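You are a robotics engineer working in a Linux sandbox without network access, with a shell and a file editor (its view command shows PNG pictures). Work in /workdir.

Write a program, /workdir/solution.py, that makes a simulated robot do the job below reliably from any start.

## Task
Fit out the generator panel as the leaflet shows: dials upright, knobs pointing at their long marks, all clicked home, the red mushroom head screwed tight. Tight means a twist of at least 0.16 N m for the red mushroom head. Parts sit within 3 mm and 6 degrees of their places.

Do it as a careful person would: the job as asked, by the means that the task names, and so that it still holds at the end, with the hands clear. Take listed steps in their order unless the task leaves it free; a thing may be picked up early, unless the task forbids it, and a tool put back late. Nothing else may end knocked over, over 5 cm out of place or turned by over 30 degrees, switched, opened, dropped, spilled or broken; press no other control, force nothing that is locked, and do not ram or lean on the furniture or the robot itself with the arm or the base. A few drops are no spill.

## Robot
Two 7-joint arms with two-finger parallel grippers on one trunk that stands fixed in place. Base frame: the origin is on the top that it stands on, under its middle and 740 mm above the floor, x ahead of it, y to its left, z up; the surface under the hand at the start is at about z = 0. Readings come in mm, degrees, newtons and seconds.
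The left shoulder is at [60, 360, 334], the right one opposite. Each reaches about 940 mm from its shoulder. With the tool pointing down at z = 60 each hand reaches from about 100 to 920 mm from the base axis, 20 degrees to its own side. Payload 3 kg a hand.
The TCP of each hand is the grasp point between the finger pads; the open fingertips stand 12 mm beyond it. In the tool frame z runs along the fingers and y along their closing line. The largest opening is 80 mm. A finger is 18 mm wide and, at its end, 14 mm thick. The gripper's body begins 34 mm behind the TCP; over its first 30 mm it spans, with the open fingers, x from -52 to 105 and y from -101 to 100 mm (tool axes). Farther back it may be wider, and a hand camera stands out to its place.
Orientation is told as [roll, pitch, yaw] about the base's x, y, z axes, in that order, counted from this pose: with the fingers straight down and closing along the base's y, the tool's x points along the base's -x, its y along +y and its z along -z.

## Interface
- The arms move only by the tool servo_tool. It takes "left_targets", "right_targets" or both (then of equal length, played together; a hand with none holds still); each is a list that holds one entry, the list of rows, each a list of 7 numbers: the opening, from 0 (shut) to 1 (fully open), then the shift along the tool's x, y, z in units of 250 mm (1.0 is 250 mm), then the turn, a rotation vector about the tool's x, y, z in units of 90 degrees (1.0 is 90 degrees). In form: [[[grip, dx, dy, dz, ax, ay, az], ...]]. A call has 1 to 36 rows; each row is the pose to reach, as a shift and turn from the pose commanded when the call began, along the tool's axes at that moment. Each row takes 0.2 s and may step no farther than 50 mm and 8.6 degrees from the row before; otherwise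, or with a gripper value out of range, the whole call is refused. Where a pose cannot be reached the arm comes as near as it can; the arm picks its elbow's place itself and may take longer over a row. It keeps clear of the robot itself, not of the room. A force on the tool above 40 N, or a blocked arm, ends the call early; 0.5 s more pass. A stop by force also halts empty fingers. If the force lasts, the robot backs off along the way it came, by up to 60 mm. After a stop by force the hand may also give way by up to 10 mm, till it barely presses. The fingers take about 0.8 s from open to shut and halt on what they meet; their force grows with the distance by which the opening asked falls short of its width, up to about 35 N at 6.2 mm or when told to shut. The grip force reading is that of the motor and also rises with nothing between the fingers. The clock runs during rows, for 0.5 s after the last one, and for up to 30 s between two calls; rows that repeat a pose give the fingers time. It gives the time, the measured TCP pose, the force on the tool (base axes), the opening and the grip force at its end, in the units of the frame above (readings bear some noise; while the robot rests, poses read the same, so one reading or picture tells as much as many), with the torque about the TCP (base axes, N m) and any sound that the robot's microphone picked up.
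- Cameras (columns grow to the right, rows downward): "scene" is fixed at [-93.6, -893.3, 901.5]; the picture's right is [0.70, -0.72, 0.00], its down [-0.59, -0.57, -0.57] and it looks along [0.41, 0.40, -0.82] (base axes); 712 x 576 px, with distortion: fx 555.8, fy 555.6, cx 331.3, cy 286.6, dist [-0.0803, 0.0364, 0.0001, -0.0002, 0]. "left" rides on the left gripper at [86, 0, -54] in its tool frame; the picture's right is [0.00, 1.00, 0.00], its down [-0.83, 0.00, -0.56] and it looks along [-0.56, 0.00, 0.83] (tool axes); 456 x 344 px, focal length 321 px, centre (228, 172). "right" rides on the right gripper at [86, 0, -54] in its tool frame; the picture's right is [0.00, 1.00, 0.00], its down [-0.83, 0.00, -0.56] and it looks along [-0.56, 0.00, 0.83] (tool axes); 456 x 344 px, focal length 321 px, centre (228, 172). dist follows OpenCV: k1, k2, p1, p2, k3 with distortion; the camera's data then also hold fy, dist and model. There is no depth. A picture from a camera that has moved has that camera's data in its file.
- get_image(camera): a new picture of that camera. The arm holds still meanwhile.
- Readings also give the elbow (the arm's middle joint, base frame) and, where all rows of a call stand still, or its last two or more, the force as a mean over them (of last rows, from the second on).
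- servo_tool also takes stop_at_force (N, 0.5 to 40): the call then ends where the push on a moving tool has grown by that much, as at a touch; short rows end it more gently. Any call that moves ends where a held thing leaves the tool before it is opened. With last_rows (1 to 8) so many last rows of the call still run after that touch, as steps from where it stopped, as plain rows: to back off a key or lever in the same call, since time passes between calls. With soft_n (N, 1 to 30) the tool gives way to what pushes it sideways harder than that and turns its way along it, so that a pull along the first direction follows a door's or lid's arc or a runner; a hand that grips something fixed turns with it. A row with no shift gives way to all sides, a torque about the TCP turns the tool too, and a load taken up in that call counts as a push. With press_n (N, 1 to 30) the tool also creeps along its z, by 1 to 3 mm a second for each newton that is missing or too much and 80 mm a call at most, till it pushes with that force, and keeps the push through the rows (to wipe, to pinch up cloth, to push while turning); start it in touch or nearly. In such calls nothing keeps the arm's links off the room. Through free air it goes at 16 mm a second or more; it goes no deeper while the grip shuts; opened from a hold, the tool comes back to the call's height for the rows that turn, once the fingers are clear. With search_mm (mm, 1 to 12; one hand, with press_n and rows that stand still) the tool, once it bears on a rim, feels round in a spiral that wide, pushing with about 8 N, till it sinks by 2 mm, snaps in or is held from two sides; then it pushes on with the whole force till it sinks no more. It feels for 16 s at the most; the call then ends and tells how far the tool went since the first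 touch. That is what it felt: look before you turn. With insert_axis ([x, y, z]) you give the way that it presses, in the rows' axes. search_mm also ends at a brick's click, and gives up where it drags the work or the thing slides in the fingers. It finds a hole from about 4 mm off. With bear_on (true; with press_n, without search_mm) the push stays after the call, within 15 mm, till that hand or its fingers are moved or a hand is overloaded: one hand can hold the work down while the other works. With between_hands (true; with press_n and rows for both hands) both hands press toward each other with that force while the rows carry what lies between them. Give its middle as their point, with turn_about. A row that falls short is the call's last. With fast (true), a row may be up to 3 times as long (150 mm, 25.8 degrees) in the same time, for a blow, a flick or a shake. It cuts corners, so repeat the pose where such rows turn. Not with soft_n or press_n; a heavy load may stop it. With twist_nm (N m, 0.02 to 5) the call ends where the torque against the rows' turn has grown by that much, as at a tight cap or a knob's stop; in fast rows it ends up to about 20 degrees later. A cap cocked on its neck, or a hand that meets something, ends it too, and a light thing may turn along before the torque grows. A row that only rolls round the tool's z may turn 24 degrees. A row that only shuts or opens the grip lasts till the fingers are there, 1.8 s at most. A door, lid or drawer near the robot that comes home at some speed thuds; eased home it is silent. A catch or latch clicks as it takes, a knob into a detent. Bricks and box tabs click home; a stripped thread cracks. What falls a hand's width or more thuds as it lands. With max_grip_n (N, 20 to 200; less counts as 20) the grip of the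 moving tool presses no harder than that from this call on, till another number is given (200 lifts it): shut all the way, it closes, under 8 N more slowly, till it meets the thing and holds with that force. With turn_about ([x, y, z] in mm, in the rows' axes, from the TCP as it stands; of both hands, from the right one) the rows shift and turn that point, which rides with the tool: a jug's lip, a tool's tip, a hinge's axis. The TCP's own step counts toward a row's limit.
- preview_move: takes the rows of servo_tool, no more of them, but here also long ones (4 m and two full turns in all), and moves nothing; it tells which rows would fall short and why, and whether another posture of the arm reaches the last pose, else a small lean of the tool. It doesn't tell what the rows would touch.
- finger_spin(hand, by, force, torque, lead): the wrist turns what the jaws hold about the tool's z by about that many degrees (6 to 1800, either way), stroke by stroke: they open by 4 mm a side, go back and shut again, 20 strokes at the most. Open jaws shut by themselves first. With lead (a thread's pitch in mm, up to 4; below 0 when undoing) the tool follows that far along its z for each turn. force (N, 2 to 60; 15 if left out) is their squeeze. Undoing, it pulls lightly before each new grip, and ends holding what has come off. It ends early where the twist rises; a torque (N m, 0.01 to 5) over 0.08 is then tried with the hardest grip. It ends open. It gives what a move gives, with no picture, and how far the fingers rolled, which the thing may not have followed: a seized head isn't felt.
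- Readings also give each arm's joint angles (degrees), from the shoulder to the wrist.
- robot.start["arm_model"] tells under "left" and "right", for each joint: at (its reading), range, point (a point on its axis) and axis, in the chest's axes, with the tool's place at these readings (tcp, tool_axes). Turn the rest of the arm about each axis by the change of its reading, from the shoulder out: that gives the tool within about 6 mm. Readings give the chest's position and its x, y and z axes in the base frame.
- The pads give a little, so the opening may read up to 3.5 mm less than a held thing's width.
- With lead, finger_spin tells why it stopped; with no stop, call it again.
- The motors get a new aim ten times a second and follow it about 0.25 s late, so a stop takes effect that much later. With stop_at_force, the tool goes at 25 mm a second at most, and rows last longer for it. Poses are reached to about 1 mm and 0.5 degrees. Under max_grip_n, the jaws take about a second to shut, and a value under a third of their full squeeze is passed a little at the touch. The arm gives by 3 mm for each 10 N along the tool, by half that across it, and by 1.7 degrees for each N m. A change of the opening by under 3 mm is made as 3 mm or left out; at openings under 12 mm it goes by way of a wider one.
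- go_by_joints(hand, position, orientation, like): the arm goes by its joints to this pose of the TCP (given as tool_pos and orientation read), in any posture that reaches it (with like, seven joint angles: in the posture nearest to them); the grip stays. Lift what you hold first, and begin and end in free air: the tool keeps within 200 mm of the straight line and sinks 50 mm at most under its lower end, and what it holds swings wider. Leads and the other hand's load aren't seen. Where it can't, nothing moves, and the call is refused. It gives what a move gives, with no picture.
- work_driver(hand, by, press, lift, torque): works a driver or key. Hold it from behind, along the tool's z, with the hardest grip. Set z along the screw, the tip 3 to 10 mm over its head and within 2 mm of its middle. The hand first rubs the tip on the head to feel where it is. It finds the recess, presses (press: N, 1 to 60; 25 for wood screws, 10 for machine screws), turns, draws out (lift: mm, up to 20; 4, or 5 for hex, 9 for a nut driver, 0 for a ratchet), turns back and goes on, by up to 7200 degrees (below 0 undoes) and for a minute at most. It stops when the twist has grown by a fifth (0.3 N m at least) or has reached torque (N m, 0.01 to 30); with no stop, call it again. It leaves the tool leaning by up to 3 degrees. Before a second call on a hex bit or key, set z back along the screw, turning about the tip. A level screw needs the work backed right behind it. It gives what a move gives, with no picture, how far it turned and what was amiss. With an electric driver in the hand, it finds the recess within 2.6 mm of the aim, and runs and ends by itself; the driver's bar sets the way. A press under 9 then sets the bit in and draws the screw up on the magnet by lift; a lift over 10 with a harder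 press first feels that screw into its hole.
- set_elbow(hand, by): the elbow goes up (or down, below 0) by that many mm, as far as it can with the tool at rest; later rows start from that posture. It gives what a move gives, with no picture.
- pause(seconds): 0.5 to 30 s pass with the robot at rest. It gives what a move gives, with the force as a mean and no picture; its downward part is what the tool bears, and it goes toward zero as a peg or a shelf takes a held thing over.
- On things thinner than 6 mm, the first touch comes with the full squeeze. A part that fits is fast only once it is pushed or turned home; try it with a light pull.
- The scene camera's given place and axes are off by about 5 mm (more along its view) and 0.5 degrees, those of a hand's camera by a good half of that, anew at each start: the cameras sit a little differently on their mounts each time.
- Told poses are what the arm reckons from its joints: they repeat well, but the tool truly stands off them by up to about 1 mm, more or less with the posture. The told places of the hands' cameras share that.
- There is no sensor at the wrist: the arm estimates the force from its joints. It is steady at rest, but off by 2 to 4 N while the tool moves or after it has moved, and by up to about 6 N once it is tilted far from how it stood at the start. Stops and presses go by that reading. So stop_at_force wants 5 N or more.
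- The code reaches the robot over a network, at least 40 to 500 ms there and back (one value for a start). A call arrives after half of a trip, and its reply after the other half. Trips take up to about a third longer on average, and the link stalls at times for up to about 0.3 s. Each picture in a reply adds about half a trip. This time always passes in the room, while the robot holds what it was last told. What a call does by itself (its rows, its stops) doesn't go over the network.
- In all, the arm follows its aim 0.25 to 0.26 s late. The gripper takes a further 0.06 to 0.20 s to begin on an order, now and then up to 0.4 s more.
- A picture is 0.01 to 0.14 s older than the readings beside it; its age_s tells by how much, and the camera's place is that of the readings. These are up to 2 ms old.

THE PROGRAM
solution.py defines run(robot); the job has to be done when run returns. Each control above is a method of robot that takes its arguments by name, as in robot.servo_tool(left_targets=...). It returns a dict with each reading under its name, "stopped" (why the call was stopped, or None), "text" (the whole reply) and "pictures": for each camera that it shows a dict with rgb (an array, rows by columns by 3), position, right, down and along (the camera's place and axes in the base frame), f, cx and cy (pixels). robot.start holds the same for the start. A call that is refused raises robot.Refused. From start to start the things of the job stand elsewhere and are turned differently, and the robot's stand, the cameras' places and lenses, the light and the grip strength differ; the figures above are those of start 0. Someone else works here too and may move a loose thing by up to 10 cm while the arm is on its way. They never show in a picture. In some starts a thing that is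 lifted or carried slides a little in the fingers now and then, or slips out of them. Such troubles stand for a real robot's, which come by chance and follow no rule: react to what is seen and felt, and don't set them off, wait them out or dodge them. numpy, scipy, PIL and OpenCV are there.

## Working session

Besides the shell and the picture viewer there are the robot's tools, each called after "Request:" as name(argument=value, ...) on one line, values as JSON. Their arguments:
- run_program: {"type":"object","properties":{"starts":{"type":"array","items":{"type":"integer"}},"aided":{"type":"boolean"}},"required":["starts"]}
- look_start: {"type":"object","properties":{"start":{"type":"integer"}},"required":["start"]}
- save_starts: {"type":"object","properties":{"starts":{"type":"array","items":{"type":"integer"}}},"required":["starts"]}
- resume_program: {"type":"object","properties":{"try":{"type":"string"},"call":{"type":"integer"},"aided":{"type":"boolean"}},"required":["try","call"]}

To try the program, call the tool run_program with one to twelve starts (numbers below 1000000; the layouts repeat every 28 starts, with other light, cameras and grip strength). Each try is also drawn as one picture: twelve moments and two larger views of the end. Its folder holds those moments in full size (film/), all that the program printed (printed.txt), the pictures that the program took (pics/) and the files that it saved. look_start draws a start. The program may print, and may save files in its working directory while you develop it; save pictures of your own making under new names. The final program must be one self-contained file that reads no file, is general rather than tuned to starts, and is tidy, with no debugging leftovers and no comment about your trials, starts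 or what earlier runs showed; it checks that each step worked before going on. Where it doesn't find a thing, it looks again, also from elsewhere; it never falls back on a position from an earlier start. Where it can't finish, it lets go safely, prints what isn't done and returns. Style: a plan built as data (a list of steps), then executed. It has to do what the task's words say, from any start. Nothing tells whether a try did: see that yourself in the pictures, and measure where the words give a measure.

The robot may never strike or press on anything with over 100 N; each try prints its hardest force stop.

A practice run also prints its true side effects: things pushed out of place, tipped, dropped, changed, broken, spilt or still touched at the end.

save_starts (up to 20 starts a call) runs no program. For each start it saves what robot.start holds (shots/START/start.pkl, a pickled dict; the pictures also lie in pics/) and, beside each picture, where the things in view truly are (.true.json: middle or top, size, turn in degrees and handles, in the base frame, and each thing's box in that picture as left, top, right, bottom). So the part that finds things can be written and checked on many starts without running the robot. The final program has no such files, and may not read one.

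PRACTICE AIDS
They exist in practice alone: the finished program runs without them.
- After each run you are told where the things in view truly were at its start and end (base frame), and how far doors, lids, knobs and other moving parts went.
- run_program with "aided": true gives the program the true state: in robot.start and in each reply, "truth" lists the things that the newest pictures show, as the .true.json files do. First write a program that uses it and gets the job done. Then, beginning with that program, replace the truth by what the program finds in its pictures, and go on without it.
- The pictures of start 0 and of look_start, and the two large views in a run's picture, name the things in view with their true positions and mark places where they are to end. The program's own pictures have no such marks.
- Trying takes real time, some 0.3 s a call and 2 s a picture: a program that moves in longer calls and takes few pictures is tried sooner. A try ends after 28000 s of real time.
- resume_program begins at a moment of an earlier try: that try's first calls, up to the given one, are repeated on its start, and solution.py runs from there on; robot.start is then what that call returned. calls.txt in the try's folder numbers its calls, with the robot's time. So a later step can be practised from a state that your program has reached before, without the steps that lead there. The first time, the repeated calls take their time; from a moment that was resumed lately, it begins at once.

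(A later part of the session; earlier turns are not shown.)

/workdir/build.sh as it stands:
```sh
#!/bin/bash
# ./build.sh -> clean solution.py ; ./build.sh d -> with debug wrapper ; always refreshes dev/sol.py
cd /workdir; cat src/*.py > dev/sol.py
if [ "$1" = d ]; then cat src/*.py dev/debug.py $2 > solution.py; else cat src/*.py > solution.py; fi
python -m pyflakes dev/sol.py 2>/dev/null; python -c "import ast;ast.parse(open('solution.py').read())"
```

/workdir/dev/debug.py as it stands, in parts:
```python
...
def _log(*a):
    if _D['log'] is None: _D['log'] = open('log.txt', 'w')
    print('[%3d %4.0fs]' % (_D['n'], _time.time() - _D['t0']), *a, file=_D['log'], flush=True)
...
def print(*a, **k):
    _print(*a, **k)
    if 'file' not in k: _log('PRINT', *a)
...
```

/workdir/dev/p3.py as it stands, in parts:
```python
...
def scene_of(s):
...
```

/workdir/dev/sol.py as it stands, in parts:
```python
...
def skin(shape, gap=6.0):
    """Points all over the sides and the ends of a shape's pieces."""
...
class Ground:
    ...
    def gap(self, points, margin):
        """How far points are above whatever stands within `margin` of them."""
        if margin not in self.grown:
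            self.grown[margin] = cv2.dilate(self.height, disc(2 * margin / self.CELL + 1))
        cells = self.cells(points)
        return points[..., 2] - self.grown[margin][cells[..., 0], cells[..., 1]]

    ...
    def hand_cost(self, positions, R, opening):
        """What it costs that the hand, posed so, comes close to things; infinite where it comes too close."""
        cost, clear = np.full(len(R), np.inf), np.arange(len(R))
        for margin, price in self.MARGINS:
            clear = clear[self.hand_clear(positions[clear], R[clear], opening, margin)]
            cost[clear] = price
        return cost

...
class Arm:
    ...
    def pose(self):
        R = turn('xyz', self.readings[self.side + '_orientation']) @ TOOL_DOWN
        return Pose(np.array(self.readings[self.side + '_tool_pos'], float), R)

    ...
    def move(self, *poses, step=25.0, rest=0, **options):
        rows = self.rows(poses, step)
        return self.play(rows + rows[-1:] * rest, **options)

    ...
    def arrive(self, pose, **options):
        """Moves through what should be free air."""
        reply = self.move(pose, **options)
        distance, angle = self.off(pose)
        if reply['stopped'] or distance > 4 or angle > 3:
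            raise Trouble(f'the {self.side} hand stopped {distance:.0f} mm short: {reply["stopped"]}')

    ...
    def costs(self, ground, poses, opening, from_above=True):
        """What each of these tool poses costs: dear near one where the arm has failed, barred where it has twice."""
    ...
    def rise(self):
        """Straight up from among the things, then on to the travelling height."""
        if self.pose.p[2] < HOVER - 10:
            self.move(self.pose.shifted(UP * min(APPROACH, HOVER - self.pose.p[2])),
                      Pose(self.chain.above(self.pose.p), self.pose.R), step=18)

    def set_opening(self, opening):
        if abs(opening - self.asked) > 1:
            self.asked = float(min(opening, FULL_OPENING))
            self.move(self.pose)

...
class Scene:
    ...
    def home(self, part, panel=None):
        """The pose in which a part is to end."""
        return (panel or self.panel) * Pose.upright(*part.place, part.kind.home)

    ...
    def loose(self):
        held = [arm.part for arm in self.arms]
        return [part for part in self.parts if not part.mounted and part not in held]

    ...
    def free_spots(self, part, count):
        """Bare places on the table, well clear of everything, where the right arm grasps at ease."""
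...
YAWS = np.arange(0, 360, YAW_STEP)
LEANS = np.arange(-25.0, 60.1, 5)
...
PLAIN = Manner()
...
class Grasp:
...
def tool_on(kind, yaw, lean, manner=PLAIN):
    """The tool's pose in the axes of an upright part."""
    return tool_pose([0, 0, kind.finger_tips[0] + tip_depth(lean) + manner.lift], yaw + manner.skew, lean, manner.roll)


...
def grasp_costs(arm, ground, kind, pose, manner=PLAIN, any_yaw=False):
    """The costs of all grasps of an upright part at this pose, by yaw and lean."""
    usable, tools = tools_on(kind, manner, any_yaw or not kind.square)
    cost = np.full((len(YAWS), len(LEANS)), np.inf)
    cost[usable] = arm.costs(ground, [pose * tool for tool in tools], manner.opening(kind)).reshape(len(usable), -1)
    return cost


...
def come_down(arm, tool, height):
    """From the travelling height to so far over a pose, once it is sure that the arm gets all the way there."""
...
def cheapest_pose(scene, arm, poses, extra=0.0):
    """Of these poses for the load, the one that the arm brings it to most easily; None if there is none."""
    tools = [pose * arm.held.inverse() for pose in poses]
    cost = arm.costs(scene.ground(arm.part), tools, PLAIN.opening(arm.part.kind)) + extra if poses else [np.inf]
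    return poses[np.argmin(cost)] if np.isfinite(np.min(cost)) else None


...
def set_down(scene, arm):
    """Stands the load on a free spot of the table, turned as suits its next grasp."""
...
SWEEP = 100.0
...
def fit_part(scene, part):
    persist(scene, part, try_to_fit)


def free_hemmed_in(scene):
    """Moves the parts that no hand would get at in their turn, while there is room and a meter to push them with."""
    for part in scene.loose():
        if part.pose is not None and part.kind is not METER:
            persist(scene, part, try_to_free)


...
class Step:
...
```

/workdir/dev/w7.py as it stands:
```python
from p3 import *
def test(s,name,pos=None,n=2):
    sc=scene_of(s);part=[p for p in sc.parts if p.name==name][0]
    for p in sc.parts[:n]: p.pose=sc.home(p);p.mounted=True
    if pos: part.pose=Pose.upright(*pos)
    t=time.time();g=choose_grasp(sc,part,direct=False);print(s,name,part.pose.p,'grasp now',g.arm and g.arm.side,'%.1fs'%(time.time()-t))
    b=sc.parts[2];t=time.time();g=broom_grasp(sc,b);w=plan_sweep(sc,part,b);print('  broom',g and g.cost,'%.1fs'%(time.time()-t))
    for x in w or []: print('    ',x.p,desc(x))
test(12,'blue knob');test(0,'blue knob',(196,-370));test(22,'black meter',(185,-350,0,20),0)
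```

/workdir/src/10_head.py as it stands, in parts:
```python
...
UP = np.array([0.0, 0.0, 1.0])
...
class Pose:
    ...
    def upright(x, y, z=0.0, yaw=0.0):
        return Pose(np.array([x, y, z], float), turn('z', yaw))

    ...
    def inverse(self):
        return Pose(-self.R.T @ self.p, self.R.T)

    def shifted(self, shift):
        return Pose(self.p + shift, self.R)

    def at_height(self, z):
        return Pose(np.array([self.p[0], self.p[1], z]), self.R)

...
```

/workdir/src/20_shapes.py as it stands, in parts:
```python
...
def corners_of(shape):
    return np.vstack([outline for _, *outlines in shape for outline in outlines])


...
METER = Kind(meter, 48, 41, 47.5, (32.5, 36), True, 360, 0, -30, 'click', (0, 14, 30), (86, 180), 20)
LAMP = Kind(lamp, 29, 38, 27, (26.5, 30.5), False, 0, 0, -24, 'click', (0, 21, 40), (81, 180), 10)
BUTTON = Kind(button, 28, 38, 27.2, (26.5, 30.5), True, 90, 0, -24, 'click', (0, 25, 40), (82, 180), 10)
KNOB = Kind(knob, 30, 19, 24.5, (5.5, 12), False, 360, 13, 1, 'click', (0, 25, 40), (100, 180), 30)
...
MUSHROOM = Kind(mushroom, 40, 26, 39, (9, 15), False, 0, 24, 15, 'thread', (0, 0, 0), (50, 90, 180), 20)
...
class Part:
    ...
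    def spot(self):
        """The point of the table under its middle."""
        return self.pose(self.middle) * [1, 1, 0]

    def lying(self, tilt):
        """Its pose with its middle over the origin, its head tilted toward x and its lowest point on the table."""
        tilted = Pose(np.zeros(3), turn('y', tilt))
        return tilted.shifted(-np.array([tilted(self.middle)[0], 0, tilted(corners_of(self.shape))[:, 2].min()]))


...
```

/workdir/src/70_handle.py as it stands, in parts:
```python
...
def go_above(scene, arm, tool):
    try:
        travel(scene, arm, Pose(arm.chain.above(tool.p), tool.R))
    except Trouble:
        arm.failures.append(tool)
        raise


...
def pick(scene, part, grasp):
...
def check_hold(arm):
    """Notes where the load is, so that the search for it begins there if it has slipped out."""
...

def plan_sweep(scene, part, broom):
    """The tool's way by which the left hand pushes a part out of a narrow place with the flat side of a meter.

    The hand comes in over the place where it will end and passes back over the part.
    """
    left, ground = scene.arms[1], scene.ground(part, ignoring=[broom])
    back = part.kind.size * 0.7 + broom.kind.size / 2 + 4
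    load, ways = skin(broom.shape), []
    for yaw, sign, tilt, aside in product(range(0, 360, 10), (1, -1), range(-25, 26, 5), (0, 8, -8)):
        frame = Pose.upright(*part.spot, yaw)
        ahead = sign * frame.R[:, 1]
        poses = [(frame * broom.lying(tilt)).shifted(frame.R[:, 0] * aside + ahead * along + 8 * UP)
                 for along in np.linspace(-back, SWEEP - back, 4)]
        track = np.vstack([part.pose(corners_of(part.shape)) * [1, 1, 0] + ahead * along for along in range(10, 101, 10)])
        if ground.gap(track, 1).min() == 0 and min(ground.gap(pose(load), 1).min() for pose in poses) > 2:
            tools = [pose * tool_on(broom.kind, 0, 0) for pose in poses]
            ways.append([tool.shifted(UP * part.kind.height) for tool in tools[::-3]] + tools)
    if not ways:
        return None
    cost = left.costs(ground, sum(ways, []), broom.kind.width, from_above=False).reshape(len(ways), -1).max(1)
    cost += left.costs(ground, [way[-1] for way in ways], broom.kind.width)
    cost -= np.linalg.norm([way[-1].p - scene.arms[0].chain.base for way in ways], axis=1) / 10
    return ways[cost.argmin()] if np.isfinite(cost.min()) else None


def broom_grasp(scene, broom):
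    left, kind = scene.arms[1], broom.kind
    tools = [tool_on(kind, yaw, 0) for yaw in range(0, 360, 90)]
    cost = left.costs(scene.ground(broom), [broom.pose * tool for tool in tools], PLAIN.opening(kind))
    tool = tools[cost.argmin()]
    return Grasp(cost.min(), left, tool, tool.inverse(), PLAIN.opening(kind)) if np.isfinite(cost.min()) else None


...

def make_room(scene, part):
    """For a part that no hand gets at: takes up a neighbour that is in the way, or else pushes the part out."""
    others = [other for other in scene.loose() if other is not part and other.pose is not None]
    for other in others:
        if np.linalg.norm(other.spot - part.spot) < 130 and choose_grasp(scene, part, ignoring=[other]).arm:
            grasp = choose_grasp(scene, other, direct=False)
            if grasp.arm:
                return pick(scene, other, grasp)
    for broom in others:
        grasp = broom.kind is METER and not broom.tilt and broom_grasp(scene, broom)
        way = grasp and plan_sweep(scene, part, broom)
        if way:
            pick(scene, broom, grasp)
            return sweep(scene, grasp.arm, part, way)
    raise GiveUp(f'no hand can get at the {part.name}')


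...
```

```bash
cd /workdir; cat src/60_look.py src/35_find.py
```

```text
# ---------------------------------------------------------------- getting about and looking round

PARKING = {'left': (320, 200, 560, 30), 'right': (244, 89, 760, FACING)}            # from each arm's base, and yaw
PANEL_SEARCH = ((330, -350), (330, -200), (330, -500))
CALIBRATION_VIEWS = ((270, 25, 60), (270, 34, 0), (270, 25, -60), (200, 8, 0))      # distance, lean, yaw
SURVEY_ROUNDS = (((-140, 260), (110, 260), (70, 0), (100, -240), (-140, -240)),     # from the panel's middle
                 ((0, -330), (-60, -170), (-60, 190), (0, 400), (150, 170), (-150, 400)))


def camera_on(target, distance, yaw, lean):
    """The tool's pose in which its camera looks at a point."""
    tool = tool_pose((0, 0, 0), yaw, lean)
    return tool.shifted(target - tool(CAMERA([0, 0, distance])))


def way_is_clear(ground, arm, start, end):
    """Whether the hand and its load keep well off things while the joints turn from one posture to another."""
    positions, R = arm.chain.forward(np.linspace(start, end, 25)[1:-1])[:2]
    load = [arm.held(skin(arm.part.shape))] if arm.part else []
    points = np.vstack([HAND_SKIN[::3], skin(fingers(arm.opening))] + load)
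    placed = positions[:, None] + points @ R.transpose(0, 2, 1)
    return ground.gap(placed, 3).min() > 0 and ground.gap(placed[3:-3], 15).min() > 15


def travel(scene, arm, pose):
    """Takes a hand through the air to a pose at or above the travelling height."""
    arm.rise()
    if max(arm.off(pose)) < 2:
        return
    ground, goal = scene.ground(), arm.joints_for(pose)
    highs = [tool_pose(arm.chain.base + turn('z', bearing) @ [380, 0, 340], bearing, 10)
             for bearing in (arm.chain.bearing(arm.pose.p), arm.chain.bearing(pose.p))]
    routes = [[], highs[:1], highs[1:], highs]
    for stops in routes:
        postures = [arm.joints] + [arm.joints_for(stop) for stop in stops] + [goal]
        if stops is highs or all(way_is_clear(ground, arm, *leg) for leg in zip(postures, postures[1:])):
            break
    try:
        for stop in stops + [pose]:
            arm.swing(stop)
    except Refusal:
        for stop in highs[1:] + [pose]:
            arm.swing(stop)


def parking(arm):
    *place, yaw = PARKING[arm.side]
    return tool_pose(arm.chain.base + place, yaw, 0)


def make_way(scene, arm):
    """Parks the other arm."""
    for other in scene.arms:
        if other is not arm:
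            travel(scene, other, parking(other))


def look_at(scene, arm, target, distance, lean=34, yaw=None):
    """A picture of a point, taken as nearly from the wished place as the arm can manage."""
    yaw = arm.chain.bearing(target) if yaw is None else yaw
    changes = np.array([(nearer, turned, tipped) for nearer in (0, 50) for turned in range(-90, 91, 15)
                        for tipped in range(-40, 21, 10)])
    poses = [camera_on(target, distance - nearer, yaw + turned, lean + tipped) for nearer, turned, tipped in changes]
    extra = np.where([pose.p[2] < HOVER - 5 for pose in poses], np.inf, ((changes / [25, 20, 8]) ** 2).sum(1))
    for _ in range(5):
        cost = arm.costs(scene.ground(), poses, FULL_OPENING) + extra
        if np.isinf(cost.min()):
            break
        try:
            travel(scene, arm, poses[cost.argmin()])
            return arm.look()
        except Trouble:
            arm.failures.append(poses[cost.argmin()])
    raise Trouble(f'the {arm.side} camera cannot get a view of {target.round()}')


def clear_the_view(scene):
    """Lifts the left hand off the work and parks it."""
    left = scene.arms[1]
    left.move(left.pose.at_height(parking(left).p[2]))
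    left.move(parking(left), step=40)
    travel(scene, left, parking(left))


def calibrate_camera(scene, arm, doubt):
    """Learns from the panel's print how a hand's camera sits on its mount; gives the panel's pose."""
    views, hidden = [], []
    target = scene.panel([0, 120 if arm.side == 'left' else 0, 0])
    for distance, lean, yaw in CALIBRATION_VIEWS:
        with suppress(Trouble):
            views.append(look_at(scene, arm, target, distance, lean, arm.chain.bearing(target) + yaw))
            hidden.append(scene.in_the_way(views[-1], arm))
    if len(views) < 2:
        raise Trouble(f'the {arm.side} camera gets too few views of the panel')
    panel, mount, error = calibrate(views, hidden, scene.panel, doubt)
    if error > 0.5:
        raise Trouble(f'the pictures of the panel disagree by {error:.1f} pixels')
    arm.mount, arm.calibrated = mount, True
    arm.white = arm.white * light_on_panel(views, panel)
    return panel


def locate_panel(scene):
    right = scene.arms[0]
    for spot in PANEL_SEARCH:
        scene.panel = find_panel(look_at(scene, right, np.array([*spot, PANEL_HEIGHT]), 420))
        if scene.panel is not None:
            scene.panel = calibrate_camera(scene, right, doubt=20)
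            scene.table = [arm.chain.base for arm in scene.arms] + list(scene.panel(PANEL_BOX[0][1]))
            return
    raise Trouble('the panel is not in sight')


def locate_leaflet(scene):
    """The leaflet stands behind the panel, where the hands have to keep off it."""
    for aside in (0, 90, -90):
        view = look_at(scene, scene.arms[0], scene.panel([260, aside, 80]), 430, lean=-8, yaw=scene.panel.yaw)
        scene.leaflet = find_leaflet(view, scene.panel)
        if scene.leaflet is not None:
            return
    raise Trouble('the leaflet is not in sight')


def search_from_above(scene, target, distance):
    right = scene.arms[0]
    make_way(scene, right)
    right.set_opening(FULL_OPENING)
    search = scene.search(look_at(scene, right, target * [1, 1, 0], distance), right)
    scene.chart(search)
    return search


def survey(scene):
    """Finds the loose parts on the table."""
    searches, sightings = [], []
    between = (scene.panel.p + scene.arms[0].chain.base) / 2
    for spots in SURVEY_ROUNDS:
        for target in [between] + [scene.panel([*spot, 0]) for spot in spots]:
            with suppress(Trouble):
                searches.append(search_from_above(scene, target, 400))
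                sightings += [sighting for part in scene.loose() for sighting in searches[-1].standing(part)]
        found = [sighting for sighting in share_out([weighed(sighting, searches) for sighting in sightings])
                 if sighting.convinces(0.8)]
        for sighting in found:
            sighting.part.pose = sighting.pose
            scene.table.append(sighting.pose.p)
        if len(found) == len(scene.loose()):
            break


def locate(scene, part):
    """Looks for a part that is not where it was: round that place first, then all over the table."""
    part.lost = True
    near = [] if part.pose is None else [(part.spot + [x, y, 0], 330) for x, y in
                                         ((0, 0), (0, 110), (0, -110), (-110, 0), (90, 0))]
    for target, distance in near + [(scene.panel([*spot, 0]), 400) for spot in sum(SURVEY_ROUNDS, ())]:
        with suppress(Trouble):
            if part in scene.review(search_from_above(scene, target, distance)):
                return
    part.pose, part.lost = None, False
    raise GiveUp(f'the {part.name} is not in sight')

# ---------------------------------------------------------------- finding the panel and the leaflet

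def find_print(view, shape, poses, slack, step=2.5):
    """Finds a flat print in the planes of these poses, up to `slack` off each; gives its likeness and pose."""
    corners = corners_of(shape)[:, :2]
    low, high = corners.min(0), corners.max(0)
    pattern = np.zeros((high - low).astype(int), np.float32)
    for colour, outline, _ in shape:
        cv2.fillConvexPoly(pattern, np.round(outline[:, :2] - low).astype(np.int32)[:, ::-1],
                           float(PALETTE[CODE[colour], 1]))
    pattern = cv2.resize(pattern, None, fx=1 / step, fy=1 / step, interpolation=cv2.INTER_AREA)
    pad = (np.array(slack) / step).astype(int)
    xs, ys = (low[k] + step * (np.arange(-pad[k], pattern.shape[k] + pad[k]) + 0.5) for k in (0, 1))
    grid = np.stack(np.meshgrid(xs, ys, [0.0], indexing='ij'), -1)[:, :, 0]
    grey = cv2.GaussianBlur(view.image[..., 1], (0, 0), 0.8)
    best = (-1.0, None)
    for pose in poses:
        pixels = view.project(pose(grid)).astype(np.float32)
        flat = cv2.remap(grey, pixels[..., 0], pixels[..., 1], cv2.INTER_LINEAR, borderValue=float(grey.mean()))
        _, likeness, _, (column, row) = cv2.minMaxLoc(cv2.matchTemplate(flat, pattern, cv2.TM_CCOEFF_NORMED))
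        if likeness > best[0]:
            best = (likeness, Pose(pose([*(np.array([row, column]) - pad) * step, 0]), pose.R))
    return best


def find_panel(view):
    poses = [Pose.upright(330, -350, PANEL_HEIGHT, yaw) for yaw in np.arange(-30, 30.1, 1.5)]
    likeness, pose = find_print(view, PANEL_BOX[1:] + PANEL_PRINT, poses, (160, 350))
    return pose if likeness > 0.55 else None


def find_leaflet(view, panel):
    slope = Pose(np.zeros(3), turn('y', -LEAFLET_SLOPE))
    poses = [panel.at_height(0) * Pose.upright(x, 0, 0, yaw) * slope
             for x in range(105, 250, 5) for yaw in range(-16, 17, 2)]
    likeness, pose = find_print(view, LEAFLET_PRINT, poses, (5, 300), step=5)
    return pose if likeness > 0.45 else None


def panel_edges(view, shape, panel, reach, hidden):
    """The edges of the labels and the near rims of the holes; a far rim blends into the hole's wall."""
    points, pixels, normals, sought = find_edges(view, shape, panel, reach, hidden)
    keep = (points[:, 2] > 0.1) | (((view.project(view.origin - 100 * UP) - pixels) * normals).sum(1) > 0)
    return points[keep], pixels[keep], normals[keep], sought - (~keep).sum()


def calibrate(views, hidden, panel, doubt):
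    """The panel's pose and the camera's mount that agree best with several pictures, and the error left."""
    def posed(numbers):
        for view in views:
            view.remount(numbers[3:])
        return panel.nudged(np.r_[numbers[:2], 0, 0, 0, numbers[2]])

    def errors(numbers):
        pose = posed(numbers)
        return np.concatenate([edge_errors(view, pose, edges) for view, edges in zip(views, found)])

    spread = np.array([doubt, doubt, doubt / 7, 1, 1, 1.5, 0.1, 0.1, 0.1])
    numbers = np.zeros(9)
    for reach in (9, 7, 5, 3, 2):
        pose = posed(numbers)
        found = [panel_edges(view, PANEL_PRINT, pose, reach, mask) for view, mask in zip(views, hidden)]
        numbers = least_squares(lambda x: np.r_[errors(x), x / spread], numbers, loss='soft_l1', f_scale=0.4,
                                x_scale='jac', max_nfev=20).x
    return posed(numbers), numbers[3:], np.median(abs(errors(numbers)))


def light_on_panel(views, panel):
    """The pixel value of a neutral grey that is as bright as the panel's top."""
    bare = panel([[x, y, 0] for x in (-45, -5, 15) for y in (-140, -87, -29, 29, 87, 140)])
    shades = np.vstack([view.sample(view.project(bare)[None])[0][view.inside(view.project(bare))] for view in views])
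    return np.median(shades, 0) / PALETTE[CODE['panel']]


# ---------------------------------------------------------------- finding the parts

@dataclass
class Sighting:
    part: Part
    pose: Pose
    evidence: float      # mm^2 of the picture that the part explains, weighted by how well
    seen: float = 0.0    # the share of the part that is in sight

    def convinces(self, strictness):
        return self.evidence > 0.06 * strictness * self.seen * self.part.kind.size ** 2


def disc(width):
    return cv2.getStructuringElement(cv2.MORPH_ELLIPSE, (int(width) | 1,) * 2)


class Search:
    """Looks for parts in one picture, given the colour codes that are expected there without them."""

    def __init__(self, view, expected):
        self.view = view
        self.gains = {}
        self.scale = view.picture['f'] / max(view.origin[2], 150)
        self.clutter = self.find_clutter(expected == CODE['table'])
        self.hidden = (expected == UNKNOWN) | self.clutter
        table = (expected == CODE['table']) & ~self.clutter
        self.background = unlikeness(view.image, self.local_colour(table), 0.75, 1.08)
        self.bare = table & (self.background < 0.06)
        self.background[cv2.dilate(table.astype(np.uint8), disc(5)) == 0] = 1
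        for code in set(np.unique(expected)) - {CODE['table'], UNKNOWN}:
            near = cv2.dilate((expected == code).astype(np.uint8), disc(5)) > 0
            self.background[near] = np.minimum(self.background, view.unlike(code))[near]

    def find_clutter(self, open_ground):
        """The pixels of things that are neither the table nor small enough to be a part."""
        image = self.view.image
        strange = (np.ptp(image, axis=2) > 0.1) & open_ground
        strange = cv2.morphologyEx(strange.astype(np.uint8), cv2.MORPH_OPEN, disc(3))
        solid = cv2.morphologyEx(strange, cv2.MORPH_CLOSE, disc(12 * self.scale))
        large = cv2.erode(solid, disc(65 * self.scale), borderValue=0)
        clutter = np.zeros_like(solid)
        for outline in cv2.findContours(solid, cv2.RETR_EXTERNAL, cv2.CHAIN_APPROX_SIMPLE)[0]:
            patch = cv2.drawContours(np.zeros_like(solid), [outline], 0, 1, -1)
            if (patch & large).any():
                clutter |= patch
        return clutter > 0

    def local_colour(self, table):
        """The table's colour at each pixel, with what stands on it smoothed away."""
        small = cv2.resize(self.view.image, None, fx=0.25, fy=0.25, interpolation=cv2.INTER_AREA)
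        shown = cv2.resize(table.astype(np.float32), small.shape[1::-1], interpolation=cv2.INTER_AREA) > 0.99
        shown &= (np.ptp(small, axis=2) < 0.1) & (small[..., 1] > 0.3)
        blur = cv2.GaussianBlur(np.dstack([small, shown]) * shown[..., None], (0, 0), 6 * self.scale)
        around = (blur[..., :3] + 1e-5 * PALETTE[CODE['table']]) / (blur[..., 3:] + 1e-5)
        filled = np.clip(np.where(shown[..., None], small, around) * 160, 0, 255).astype(np.uint8)
        return cv2.resize(cv2.medianBlur(filled, int(22 * self.scale) | 1).astype(np.float32) / 160, self.view.size)

    def gain(self, code):
        """How much better a colour explains each pixel than the background does."""
        if code not in self.gains:
            self.gains[code] = np.where(self.hidden, np.float32(0), self.background - self.view.unlike(code))
        return self.gains[code]

    def rule_out(self, things):
        """Hides what these (shape, pose) pairs explain from all further searches."""
        self.hidden = self.hidden | cover(self.view, things, int(3 * self.scale))
        self.gains = {}

    def hints(self, part, colours, z, most):
        """The places at the level z where the picture shows a patch of these colours, about the part's size."""
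        size = int(part.kind.size * 0.8 * self.view.picture['f'] / (self.view.origin[2] - z)) | 1
        gain = np.maximum(np.max([self.gain(CODE[colour]) for colour in colours], 0), 0)
        patch = cv2.GaussianBlur(gain, (0, 0), size / 3.5) - cv2.blur(gain, (3 * size, 3 * size))
        rows, columns = np.nonzero((patch > 0.015) & (patch == cv2.dilate(patch, np.ones((size, size), np.uint8))))
        order = np.argsort(-patch[rows, columns])[:most]
        return self.view.cast(np.c_[columns, rows][order], z)

    def match(self, part, pose, slack):
        """Slides the part, posed so, by up to `slack` mm to where it explains the picture best."""
        view = self.view
        middle = pose(part.middle)
        scale = view.picture['f'] / np.linalg.norm(middle - view.origin)
        pad, rim = int(slack * scale) + 1, int(3 * scale) + 1
        pixels = view.project(pose(corners_of(part.shape)))
        corner = np.floor(pixels.min(0)).astype(int) - rim
        size = np.ceil(pixels.max(0)).astype(int) + rim + 1 - corner
        if not view.inside(view.project(middle)) or size.max() > 300:
            return Sighting(part, pose, 0.0)
        codes = paint(np.zeros(size[::-1], np.uint8), view, part.shape, pose, corner=corner)
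        around = cv2.dilate(codes, np.ones((2 * rim + 1,) * 2, np.uint8)) > 0

        def window(image, margin):
            shift = np.float32([[1, 0, margin - corner[0]], [0, 1, margin - corner[1]]])
            return cv2.warpAffine(image, shift, tuple(map(int, size + 2 * margin)), flags=cv2.INTER_NEAREST)

        total, own = 0, window(self.gain(CODE[part.colour]), pad)
        for code in np.unique(codes[around]):
            gain = window(self.gain(code), pad) if code else np.float32(0)
            gain = gain - np.maximum(own - np.maximum(gain, 0), 0)
            total = total + cv2.matchTemplate(gain, ((codes == code) & around).astype(np.float32), cv2.TM_CCORR)
        _, best, _, place = cv2.minMaxLoc(total)
        moved = view.cast(view.project(middle) + place - pad, middle[2])
        seen = window((~self.hidden).astype(np.uint8), 0)[codes > 0].mean()
        return Sighting(part, pose.shifted(moved - middle), best / scale ** 2, seen)

    def best_match(self, part, poses, slack):
        return max((self.match(part, pose, slack) for pose in poses), key=evidence_of)

    def standing(self, part):
        """Sightings of a part that stands upright on the table."""
        kind = part.kind
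        sightings = []
        for x, y, _ in self.hints(part, ('dial',) if kind is METER else (part.colour,), kind.height, most=6):
            yaws = np.arange(0, kind.symmetry, 15) if kind.square else [0]
            best = self.best_match(part, [Pose.upright(x, y, 0, yaw) for yaw in yaws], 12)
            if best.evidence > 0.02 * kind.size ** 2:
                yaws = np.arange(0, 360, 10) if kind is KNOB else best.pose.yaw + np.array([-5, 0, 5]) * kind.square
                best = self.best_match(part, [Pose.upright(*best.pose.p, yaw) for yaw in set(yaws)], 2)
                sightings.append(self.refined(best))
        return sightings

    def toppled(self, part):
        """Sightings of a part that lies on its side or stands on its head."""
        sightings = []
        for spot in self.hints(part, (part.colour, 'body'), part.kind.size / 2, most=4):
            for tilt in part.kind.rests:
                yaws = range(0, 360 if tilt < 180 else 90 if part.kind.square else 1, 15)
                best = self.best_match(part, [Pose.upright(*spot[:2], 0, yaw) * part.lying(tilt) for yaw in yaws], 18)
                if best.evidence > 0.02 * part.kind.size ** 2:
                    sightings.append(self.refined(best))
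        return sightings

    def refined(self, sighting):
        """The sighting after a fit of its edges; the fewer of them are found, the less it counts."""
        part, pose = sighting.part, sighting.pose

        def posed(numbers):
            return pose.nudged(np.r_[numbers[:2], 0, 0, 0, numbers[2]], about=pose(part.middle))

        spread = (3, 3, 8 if part.kind.symmetry or 1 < pose.tilt < 179 else 0.01)
        numbers, share = fit(self.view, part.shape, posed, spread, self.hidden, reaches=(2, 1.5))
        if part.kind is METER and pose.tilt < 1:
            share *= self.rim_likeness(part, posed(numbers))
        return Sighting(part, posed(numbers), sighting.evidence * share, sighting.seen)

    def rim_likeness(self, part, pose):
        """Meters differ by the shade of their rims, which is judged against their dials."""
        rim, dial = (np.median(self.view.sample(self.view.project(pose(points))[None])[..., 1]) for points in (
            np.vstack([oblong(44, width, 40.5) for width in (10, 30)] + [oblong(width, 44, 40.5) for width in (10, 30)]),
            np.vstack([oblong(length, width, 41, x=5) for length in (4, 24) for width in (12, 32)])))
        shade = PALETTE[CODE[part.colour], 1] / PALETTE[CODE['dial'], 1]
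        return np.exp(-((rim / max(dial, 0.1) - shade) / 0.2) ** 2)


def evidence_of(sighting):
    return sighting.evidence


def weighed(sighting, searches):
    """The sighting with the evidence of all the pictures that show its place."""
    matches = [search.match(sighting.part, sighting.pose, 2) for search in searches]
    matches = [search.refined(match) for search, match in zip(searches, matches) if match.seen > 0.6]
    return Sighting(sighting.part, sighting.pose, np.mean([match.evidence for match in matches] or [0]), sighting.seen)


def share_out(sightings):
    """Gives each part its best sighting, and each place to the part that explains it best."""
    chosen = []
    for sighting in sorted(sightings, key=evidence_of, reverse=True):
        clash = any(other.part is sighting.part or np.linalg.norm(other.pose.p - sighting.pose.p)
                    < (other.part.kind.size + sighting.part.kind.size) * 0.5 for other in chosen)
        if not clash:
            chosen.append(sighting)
    return chosen
```

```bash
cd /workdir/dev; cat p3.py | head -40; cat > w8.py <<'E'
from p3 import *
def dbg(s,name,pos=None,n=2):
    sc=scene_of(s);part=[p for p in sc.parts if p.name==name][0]
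    for p in sc.parts[:n]: p.pose=sc.home(p);p.mounted=True
    if pos: part.pose=Pose.upright(*pos)
    broom=sc.parts[2]
    left, ground = sc.arms[1], sc.ground(part, ignoring=[broom])
    print('panel',sc.panel.p,'part',part.pose.p, [(p.name,p.pose.p.round()[:2].tolist()) for p in sc.loose() if p is not part and np.linalg.norm(p.pose.p-part.pose.p)<170])
    back = part.kind.size * 0.7 + broom.kind.size / 2 + 4
    load=skin(broom.shape)
    for yaw in range(0,360,10):
      for sign in (1,-1):
        frame = Pose.upright(*part.spot, yaw); ahead = sign * frame.R[:, 1]
        track = np.vstack([part.pose(corners_of(part.shape)) * [1, 1, 0] + ahead * along for along in range(10, 101, 10)])
        if ground.gap(track,1).min()<0: continue
        out=[]
        for tilt,aside in product(range(-25,26,5),(0,8,-8)):
            poses = [(frame * broom.lying(tilt)).shifted(frame.R[:, 0] * aside + ahead * along + 8 * UP) for along in np.linspace(-back, SWEEP - back, 4)]
            g=min(ground.gap(pose(load), 1).min() for pose in poses)
            if g>2:
                tools=[pose * tool_on(broom.kind, 0, 0) for pose in poses]
                P,R=np.array([t.p for t in tools]),np.array([t.R for t in tools])
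                out.append((tilt,aside,ground.hand_cost(P,R,48).max(),left.costs(ground,tools,48,False).round(1).tolist()))
        print(yaw,sign,out[:12])
dbg(12,'blue knob')
E
python w8.py
```

```text
from t5 import *
class Rob:
    def __init__(s,st): s.start=st
def scene_of(s):
    pics,T,P,L,m,white=setup(s);st=pickle.load(open(f'../shots/{s}/start.pkl','rb'))
    rd=dict(st);arms=[Arm(Rob(st),k,rd) for k in('right','left')];sc=Scene(leaflet_steps(),arms)
    sc.panel=Pose.upright(330,round((P.p[1]+50)/100)*100-50,50);sc.leaflet=L;a=arms[0]
    for k in range(6):
        v=View(pics[f's{k}'],m,white);tp=toolpose(v.picture);rd['right_tool_pos']=tp.p;rd['right_orientation']=Rotation.from_matrix(tp.R@TOOL_DOWN).as_euler('xyz',degrees=True)
        sc.chart(sc.search(v,a))
    for p in sc.parts: p.pose=tpose(T[TN[p.name]])
    sc.table=[p.pose.p for p in sc.parts]+[a.chain.base for a in arms]+list(sc.panel(PANEL_BOX[0][1]))
    return sc
def desc(pose):
    y,r,l=Rotation.from_matrix(pose.R@TOOL_DOWN).as_euler('ZXY',degrees=True);return 'y%.0f l%.0f r%.0f z%.0f'%(y,l,r,pose.p[2])
if __name__=='__main__':
  ims=[]
  for s in map(int,sys.argv[1:]):
    sc=scene_of(s);t=time.time();msg=[]
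    g=sc.ground();im=np.dstack([sc.bare*90,np.minimum(g.height*4,255),(sc.clutter&~sc.bare)*200]).astype(np.uint8)
    for x in sc.free_spots(sc.parts[0],4): cv2.circle(im,tuple(map(int,Ground.cells(x)[::-1])),5,(255,255,255),-1)
    cv2.imwrite(f'/tmp/map{s}.png',im[::-1,::-1][70:420,120:])
    for p in sc.parts:
        g=choose_grasp(sc,p)
        if g.arm is None:
            for o in sc.loose():
                if o is not p and np.linalg.norm(o.pose.p-p.pose.p)<110 and choose_grasp(sc,p,[o]).arm: g=choose_grasp(sc,p,[o]);msg.append('[after %s]'%o.name);break
        c,arm,G,d=g.cost,g.arm,g.tool,g.direct
        if not d or c>7: msg.append('   %s (%.0f,%.0f) %.1f %s %s %s'%(p.name,*p.pose.p[:2],c,arm and arm.side,G and desc(p.pose*G),'direct' if d else ''))
        p.pose=sc.home(p);p.mounted=True
    print(s,'%.0fs'%(time.time()-t),*msg,flush=True)
panel [ 330. -450.   50.] part [ 177. -341.    0.] []
0 1 []
10 1 []
10 -1 []
20 -1 []
150 -1 []
160 -1 []
170 -1 []
180 -1 []
190 1 []
190 -1 []
200 1 []
330 1 []
340 1 []
350 1 []
```

```bash
cd /workdir/dev; sed -i 's/product(range(-25,26,5),(0,8,-8))/product(range(-25,26,5),range(-20,21,4))/' w8.py; python w8.py | cut -c1-900
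```

```text
panel [ 330. -450.   50.] part [ 177. -341.    0.] []
0 1 [(-25, 20, np.float64(inf), [inf, inf, inf, inf]), (-20, 16, np.float64(inf), [inf, inf, inf, inf]), (-20, 20, np.float64(inf), [inf, inf, inf, inf]), (-15, 16, np.float64(inf), [inf, inf, inf, inf]), (-15, 20, np.float64(inf), [inf, inf, inf, inf]), (-10, 16, np.float64(inf), [inf, inf, inf, inf]), (-10, 20, np.float64(inf), [inf, inf, inf, inf]), (-5, 12, np.float64(inf), [inf, inf, inf, inf]), (-5, 16, np.float64(inf), [inf, inf, inf, inf]), (-5, 20, np.float64(inf), [inf, inf, inf, inf]), (0, 12, np.float64(inf), [inf, inf, inf, inf]), (0, 16, np.float64(inf), [inf, inf, inf, inf])]
10 1 [(-10, 12, np.float64(inf), [inf, inf, inf, inf]), (-5, 12, np.float64(inf), [inf, inf, inf, inf]), (0, 12, np.float64(inf), [inf, inf, inf, inf]), (5, 12, np.float64(inf), [inf, inf, inf, inf])]
10 -1 [(-10, 12, np.float64(inf), [inf, inf, inf, inf]), (-5, 12, np.float64(inf), [inf, inf, inf, inf]), (0, 12, np.float64(inf), [inf, inf, inf, inf]), (5, 12, np.float64(inf), [inf, inf, inf, inf])]
20 -1 []
150 -1 []
160 -1 []
170 -1 [(-5, -16, np.float64(inf), [inf, inf, inf, inf]), (0, -16, np.float64(inf), [inf, inf, inf, 4.1])]
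180 -1 [(-25, -16, np.float64(1.0), [1.5, 1.6, 1.6, 1.6]), (-20, -20, np.float64(0.0), [0.4, 0.4, 0.4, 0.5]), (-20, -16, np.float64(1.0), [inf, 1.4, 1.4, 0.5]), (-15, -20, np.float64(inf), [inf, inf, inf, 0.3]), (-15, -16, np.float64(inf), [inf, inf, inf, 0.3]), (-10, -20, np.float64(inf), [inf, inf, inf, 0.2]), (-10, -16, np.float64(inf), [inf, inf, inf, inf]), (-10, -12, np.float64(inf), [inf, inf, inf, inf]), (-5, -20, np.float64(inf), [inf, inf, inf, inf]), (-5, -16, np.float64(inf), [inf, inf, inf, inf]), (-5, -12, np.float64(inf), [inf, inf, inf, inf]), (0, -20, np.float64(inf), [inf, inf, inf, inf])]
190 1 [(-5, -12, np.float64(inf), [inf, inf, inf, inf]), (0, -12, np.float64(inf), [inf, inf, inf, inf]), (5, -12, np.float64(inf), [inf, inf, inf, inf]), (10, -12, np.float64(inf), [inf, inf, inf, inf])]
190 -1 [(-5, -12, np.float64(inf), [inf, inf, inf, inf]), (0, -12, np.float64(inf), [inf, inf, inf, inf]), (5, -12, np.float64(inf), [inf, inf, inf, inf]), (10, -12, np.float64(inf), [inf, inf, inf, inf])]
200 1 []
330 1 []
340 1 []
350 1 [(0, 16, np.float64(inf), [inf, inf, inf, inf]), (5, 16, np.float64(inf), [inf, inf, inf, inf])]
```

```bash
cd /workdir; cat dev/ed.py; cat > /tmp/e.py <<'E'
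import sys; sys.path.insert(0,'dev')
from ed import *
f='src/70_handle.py'
s=open(f).read()
a=s.index('def plan_sweep'); b=s.index('def make_room')
new='''def broom_ways(ground, part, broom):
    """The rows of poses through which a meter, held just off the table, can push a part along with its flat side."""
    back = part.kind.size * 0.7 + broom.kind.size / 2 + 4
    footprint, load = part.pose(corners_of(part.shape)) * [1, 1, 0], skin(broom.shape)
    for yaw, aside in product(range(0, 360, 10), range(-14, 15, 7)):
        frame = Pose.upright(*part.spot[:2], 7, yaw)
        track = np.vstack([footprint + frame.R[:, 1] * along for along in np.linspace(10, SWEEP, 10)])
        poses = [frame * Pose.upright(aside, along - back) for along in np.linspace(0, SWEEP, 4)]
        if ground.gap(track, 1).min() == 0 and min(ground.gap(pose(load), 1).min() for pose in poses) > 2:
            yield [pose.shifted(UP * part.kind.height) for pose in poses[::-3]] + poses, abs(aside) / 5


def plan_sweep(scene, part, broom):
    """How the left hand takes a meter, and the tool's way by which it then pushes a part out of a narrow place.

    The hand comes in over the place where it will end and passes back over the part.
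    """
    left, kind, opening = scene.arms[1], broom.kind, PLAIN.opening(broom.kind)
    ground, round_broom = scene.ground(part, ignoring=[broom]), scene.ground(broom)
    ways = list(broom_ways(ground, part, broom))
    best, best_way = Grasp(np.inf), None
    for side, lean, shift in product((0, 180) if ways else (), range(-25, 26, 5), (0, 12, -12)):
        grip = tool_on(kind, side, lean).shifted([shift, 0, 0])
        grips = [Pose.upright(0, 0, 0, yaw) * grip for yaw in range(0, 360, 90)]
        taking = left.costs(round_broom, [broom.pose * each for each in grips], opening)
        tools = [[pose * grip for pose in poses] for poses, _ in ways]
        ends = [way[-1] for way in tools]
        cost = left.costs(ground, sum(tools, []), kind.width, from_above=False).reshape(len(ways), -1).max(1)
        cost += left.costs(ground, ends, kind.width) + [extra for _, extra in ways] + taking.min() + abs(shift) / 12
        cost -= np.linalg.norm([end.p - scene.arms[0].chain.base for end in ends], axis=1) / 10
        if cost.min() < best.cost:
            grip = grips[taking.argmin()]
            best, best_way = Grasp(cost.min(), left, grip, grip.inverse(), opening), tools[cost.argmin()]
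    return best, best_way


def sweep(scene, arm, part, way):
    go_above(scene, arm, way[-1])
    check_hold(arm)
    part.lost = True
    try:
        arm.arrive(way[0])
        arm.arrive(way[1], step=8, stop_at_force=10)
        arm.arrive(way[2], step=4, stop_at_force=8)
        arm.arrive(way[-1], step=4, stop_at_force=10)
    except Trouble:
        arm.failures.append(way[2])
        arm.move(arm.pose.at_height(way[0].p[2]), way[0], step=10)
        raise
    part.pose = part.pose.shifted(0.9 * (way[-1].p - way[2].p))


'''
s=s[:a]+new+s[b:]
s=s.replace('''        grasp = broom.kind is METER and not broom.tilt and broom_grasp(scene, broom)
        way = grasp and plan_sweep(scene, part, broom)
        if way:
            pick(scene, broom, grasp)
            return sweep(scene, grasp.arm, part, way)
''','''        if broom.kind is METER and not broom.tilt:
            grasp, way = plan_sweep(scene, part, broom)
            if grasp.arm:
                pick(scene, broom, grasp)
                return sweep(scene, grasp.arm, part, way)
''')
open(f,'w').write(s)
E
python /tmp/e.py; ./build.sh d; cd dev; sed -i 's/g=broom_grasp(sc,b);w=plan_sweep(sc,part,b)/g,w=plan_sweep(sc,part,b)/; s/g and g.cost,/g.cost,g.arm and desc(b.pose*g.tool),b.pose.p,g.arm and g.tool.p,/' w7.py; python w7.py
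```

```text
def sub(f,a,b):
    f='/workdir/src/'+f if not f.startswith('/') else f
    s=open(f).read();assert s.count(a)==1,(f,a,s.count(a));open(f,'w').write(s.replace(a,b))
def between(f,a,b,new):
    f='/workdir/src/'+f if not f.startswith('/') else f
    s=open(f).read();assert s.count(a)==1,(f,a,s.count(a));i=s.index(a);j=s.index(b,i+1) if b else len(s);open(f,'w').write(s[:i]+new+s[j:])
12 blue knob [ 177. -341.    0.] grasp now None 1.8s
  broom -3.5660660960672335 y155 l-25 r0 z47 [ 350. -153.    0.] [12.    0.   47.18] 1.8s
     [ 203.   -290.     73.18] y180 l-25 r0 z73
     [ 203.   -390.     73.18] y180 l-25 r0 z73
     [ 203.   -390.     54.18] y180 l-25 r0 z54
     [ 203.   -356.67   54.18] y180 l-25 r0 z54
     [ 203.   -323.33   54.18] y180 l-25 r0 z54
     [ 203.   -290.     54.18] y180 l-25 r0 z54
0 blue knob [ 196. -370.    0.] grasp now None 2.1s
  broom inf None [ 291. -152.    0.] None 2.3s
22 black meter [ 185. -350.    0.] grasp now None 1.7s
  broom inf None [ 342. -153.    0.] None 0.0s
```

```bash
cd /workdir; cat dev/near.py; cat dev/debug.py; cat dev/sum.sh; cat dev/lg.sh; cat build.sh
```

```text
_fit = fit_part
def fit_part(scene, part):
    if part.pose is None or np.linalg.norm(part.pose.p - scene.arms[0].chain.base) < 185: _fit(scene, part)


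# ================= DEBUG (dev only)
import time as _time, pickle as _pickle, traceback as _tb
np.set_printoptions(precision=1, suppress=True, linewidth=200)
_D = dict(n=0, truth={}, t0=_time.time(), log=None, scene=None, pic=0)
_TN={'black meter':'black panel meter','grey meter':'grey panel meter','white meter':'white panel meter','yellow collar':'yellow stop collar','red mushroom head':'red mushroom head','black knob':'black pointer knob','blue knob':'blue pointer knob'}
for _c in('white','yellow','green','blue','red'): _TN[_c+' lamp']=_c+' pilot lamp'
for _c in('green','red','black'): _TN[_c+' button']='square '+_c+' pushbutton'
def _log(*a):
    if _D['log'] is None: _D['log'] = open('log.txt', 'w')
    print('[%3d %4.0fs]' % (_D['n'], _time.time() - _D['t0']), *a, file=_D['log'], flush=True)
_print = print
def print(*a, **k):
    _print(*a, **k)
    if 'file' not in k: _log('PRINT', *a)
def _desc(pose):
    y, r, l = Rotation.from_matrix(pose.R @ TOOL_DOWN).as_euler('ZXY', degrees=True)
    return '%s y%.1f l%.1f r%.1f' % (pose.p, y, l, r)
_call = Arm.call
def _call2(self, control, **a):
    _D['n'] += 1
    try: r = _call(self, control, **a)
    except Trouble as e:
        _log('  ', self.side[0], control, 'REFUSED', e); raise
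    opts = {k: (np.round(v, 1) if k != 'hand' else '') for k, v in a.items() if 'targets' not in k and k not in ('camera', 'hand', 'position', 'orientation', 'like')}
    extra = [l for l in r["text"].split("\n") if "joints allow" not in l and not l.startswith(('left_', 'right_', 'chest', 't:', 'truth', 'stopped')) and l.strip()]
    if control == 'get_image':
        _D['pic'] += 1
        _D['truth'] = {x['name']: x for x in r.get('truth') or []}
        sc = _D['scene']
        _pickle.dump(dict(pic=r['pictures'][self.side], truth=_D['truth'], side=self.side, pose=(self.pose.p, self.pose.R), opening=self.opening,
                          mount=self.mount, white=self.white, part=self.part and self.part.name, held=self.held and (self.held.p, self.held.R),
                          panel=sc.panel and (sc.panel.p, sc.panel.R), leaflet=sc.leaflet and (sc.leaflet.p, sc.leaflet.R),
                          parts={p.name: (p.pose and (p.pose.p, p.pose.R), p.mounted, p.lost) for p in sc.parts}, tilts={p.name: p.tilt for p in sc.parts}), open('p%03d.pkl' % _D['pic'], 'wb'))
        _log('  ', self.side[0], 'PIC p%03d' % _D['pic'])
    elif control == 'preview_move':
        if 'every row is in reach' not in r['text']: _log('  ', self.side[0], 'preview', r['text'][:400].replace('\n', '|'))
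    else:
        _log('  ', self.side[0], control[:5], _desc(self.pose), 'w%.1f' % self.opening, 'F', np.array(r[self.side + '_contact_force']), opts or '',
             'STOP ' + str(r['stopped'])[:70] if r['stopped'] else '', ' | '.join(extra)[:200])
    return r
Arm.call = _call2
def _err(part, pose):
    t = _D['truth'].get(_TN[part.name])
    if not t: return 'no truth'
    mid = pose([0, 0, part.kind.height / 2])
    return 'err %s yaw %.1f tilt %.1f/%s foot %.1f/%s' % (mid - t['centre'], wrapped(pose.yaw - t['yaw'] - 90, part.kind.symmetry or 1e-9), pose.tilt, t['tilt'], pose.p[2], t['foot_top_z'][0])
def _wrap(name, after=None, before=None, owner=None):
    f = getattr(owner, name) if owner else globals()[name]
    def g(*a, **k):
        t = _time.time()
        if before: before(*a, **k)
        r = f(*a, **k)
        if after: _log(name, after(r, *a, **k), '(%.1fs)' % (_time.time() - t))
        return r
    setattr(owner, name, g) if owner else globals().__setitem__(name, g)
_wrap('find_panel', lambda r, *a: r and (r.p, r.yaw))
_wrap('find_leaflet', lambda r, *a: r and (r.p, r.yaw, _D['truth'].get('leaflet', {}).get('centre'), _D['truth'].get('leaflet', {}).get('yaw')))
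_wrap('calibrate', lambda r, *a: '%s yaw %.2f mount %s err %.2f' % (r[0].p, r[0].yaw, [round(float(x), 2) for x in r[1]], r[2]))
_wrap('survey', lambda r, sc: '\n' + '\n'.join('     %s %s' % (p.name, p.pose and (p.pose.p, round(p.pose.yaw))) for p in sc.parts))
_wrap('review', lambda r, sc, se: '; '.join(p.name + (' ' + _err(p, p.pose) if p is _D.get('target') else '') for p in r), owner=Scene)
def _pk(sc, part, g):
    _D['target'] = part
    _log('plan_grasp', '%s cost %.1f %s %s %s tilt %s' % (part.name, g.cost, g.arm.side, _desc(part.pose * g.tool), 'direct' if g.direct else 'RELAY', part.tilt))
_wrap('pick', before=_pk)
_wrap('locate', before=lambda sc, part: (_D.__setitem__('target', part), _log('LOCATE', part.name)))
_wrap('sweep', before=lambda sc, arm, part, way: _log('SWEEP', part.name, _desc(way[2]), _desc(way[-1])))
_wrap('free_hemmed_in', lambda r, sc: '')
_wrap('panel_seen', lambda r, sc, arm, v: 'HELD %s %s; panel shift %s' % (arm.part.name, _err(arm.part, arm.pose * arm.held), r([*arm.part.place, 0]) - sc.panel([*arm.part.place, 0])))
_wrap('load_seen', lambda r, arm, v: _err(arm.part, arm.pose * r))
_wrap('fit_part', before=lambda sc, part: _log('=====', part.name))
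_wrap('feel_in', before=lambda *a: _log('FEEL_IN'))
_wrap('make_plan', before=lambda sc: _D.__setitem__('scene', sc))
_run = run
def run(robot):
    _D['t0'] = _time.time()
    try: _run(robot)
    except Exception:
        _log(_tb.format_exc()); raise
    finally: _log('END')
#!/bin/bash
for r in /workdir/runs/$1*; do b=$(basename $r); echo "## $b $(tail -1 $r/log.txt)"; /workdir/dev/lg.sh $b | python3 -c "
import sys,re
for l in sys.stdin:
    l=re.sub(r'\s+',' ',l.strip());n=re.match(r'\[ ?(\d+)',l);n=n and n.group(1)
    if 'plan_grasp' in l and ('RELAY' in l or float(re.search(r'cost (\S+)',l).group(1))>8): print('  ',n,l.split('plan_grasp')[1][:100])
    if 'HELD' in l:
        m=re.search(r'HELD (.*) err \[(.*?)\] yaw (\S+) tilt (\S+)/(\S+) ',l)
        if m and (max(abs(float(x)) for x in m.group(2).split())>1.5 or abs(float(m.group(3)))>2.5 or float(m.group(5))>1.5): print('  ',n,'SLIDE',m.group(0)[5:])
    if 'FEEL_IN' in l: print('  ',n,'feel')
    if 'PRINT' in l or 'Error' in l or 'passed its limit' in l: print('  ',n,l[11:170])
" | uniq -f1 | head -${2:-14}; done
#!/bin/bash
# lg.sh run from to
sed -E "s/ +(right|left) joints allow a turn about the tool's z of: \[[^]]*\]//; s/np\.(int|float)64//g; s/STOP stopped in row/STOP row/; s/\(right hand\): the force on the tool changed by as mu//; s/'stop_at_force': /sf/" $(ls -d /workdir/runs/$1 /workdir/runs/$1_* 2>/dev/null | head -1)/log.txt | awk -v a=${2:-0} -v b=${3:-99999} '{ if (match($0,/^\[ *[0-9]+/)) n=substr($0,2,RLENGTH-1)+0; if (n>=a && n<=b) print }' | cut -c1-${4:-230}
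#!/bin/bash
# ./build.sh -> clean solution.py ; ./build.sh d -> with debug wrapper ; always refreshes dev/sol.py
cd /workdir; cat src/*.py > dev/sol.py
if [ "$1" = d ]; then cat src/*.py dev/debug.py $2 > solution.py; else cat src/*.py > solution.py; fi
python -m pyflakes dev/sol.py 2>/dev/null; python -c "import ast;ast.parse(open('solution.py').read())"
```

```bash
cd /workdir; cat > dev/top.py <<'E'

def topple(scene, part, tilt, drop):
    arm=scene.arms[0]; ground=scene.ground(part); kind=part.kind
    cost=grasp_costs(arm,ground,kind,part.pose)+((LEANS-35)/5)**2
    k,j=np.unravel_index(cost.argmin(),cost.shape)
    if not np.isfinite(cost.min()) or LEANS[j]<25: return False
    tool=tool_on(kind,YAWS[k],LEANS[j])
    pick(scene,part,Grasp(0,arm,tool,tool.inverse(),PLAIN.opening(kind)))
    spin=Pose.upright(0,0,0,-YAWS[k])
    poses=[Pose.upright(*spot[:2],drop,yaw)*part.lying(s*tilt)*spin for spot in scene.free_spots(part,4) for yaw in YAWS for s in(1,-1)]
    pose=cheapest_pose(scene,arm,poses)
    if pose is None:
        set_down(scene,arm); return False
    tool=pose*arm.held.inverse()
    go_above(scene,arm,tool); come_down(arm,tool,0); arm.set_opening(60)
    part.pose,part.lost,arm.part=pose,True,None; arm.rise()
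    _log('TOPPLED',part.name)
    return True
_mp=make_plan
def make_plan(scene):
    plan=_mp(scene)[:4]
    def go(scene):
        P={p.name:p for p in scene.parts}
        if np.linalg.norm(P['blue knob'].pose.p-[177,-341,0])<5:
            free_hemmed_in(scene); fit_part(scene,P['blue knob']); return
        key=int(abs(robot_key(scene)))%3
        groups=[[(LAMP,55,8),(MUSHROOM,55,8)],[(BUTTON,55,8),(KNOB,65,15)],[(METER,55,8),(LAMP,60,25)]][key]
        for kind,tilt,drop in groups:
            for part in sorted([p for p in scene.loose() if p.kind is kind],key=lambda p:abs(np.linalg.norm(p.pose.p-scene.arms[0].chain.base)-350))[:3]:
                try:
                    if topple(scene,part,tilt,drop):
                        if kind is MUSHROOM: fit_part(scene,P['yellow collar'])
                        fit_part(scene,part); break
                except (Trouble,GiveUp) as e: print('X',part.name,e); break
    return plan+[Step('go',go)]
def robot_key(scene): return scene.arms[0].robot.start['left_tool_pos'][0]*10
E
./build.sh d dev/top.py; python - <<'E'
import pickle
for s in range(28):
    st=pickle.load(open(f'/workdir/shots/{s}/start.pkl','rb'));print(s,int(abs(st['left_tool_pos'][0]*10))%3,end='; ')
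E
```

```text
0 0; 1 1; 2 1; 3 1; 4 1; 5 1; 6 0; 7 1; 8 0; 9 1; 10 2; 11 1; 12 1; 13 1; 14 2; 15 0; 16 2; 17 2; 18 1; 19 0; 20 0; 21 2; 22 0; 23 1; 24 0; 25 1; 26 2; 27 1; 
```

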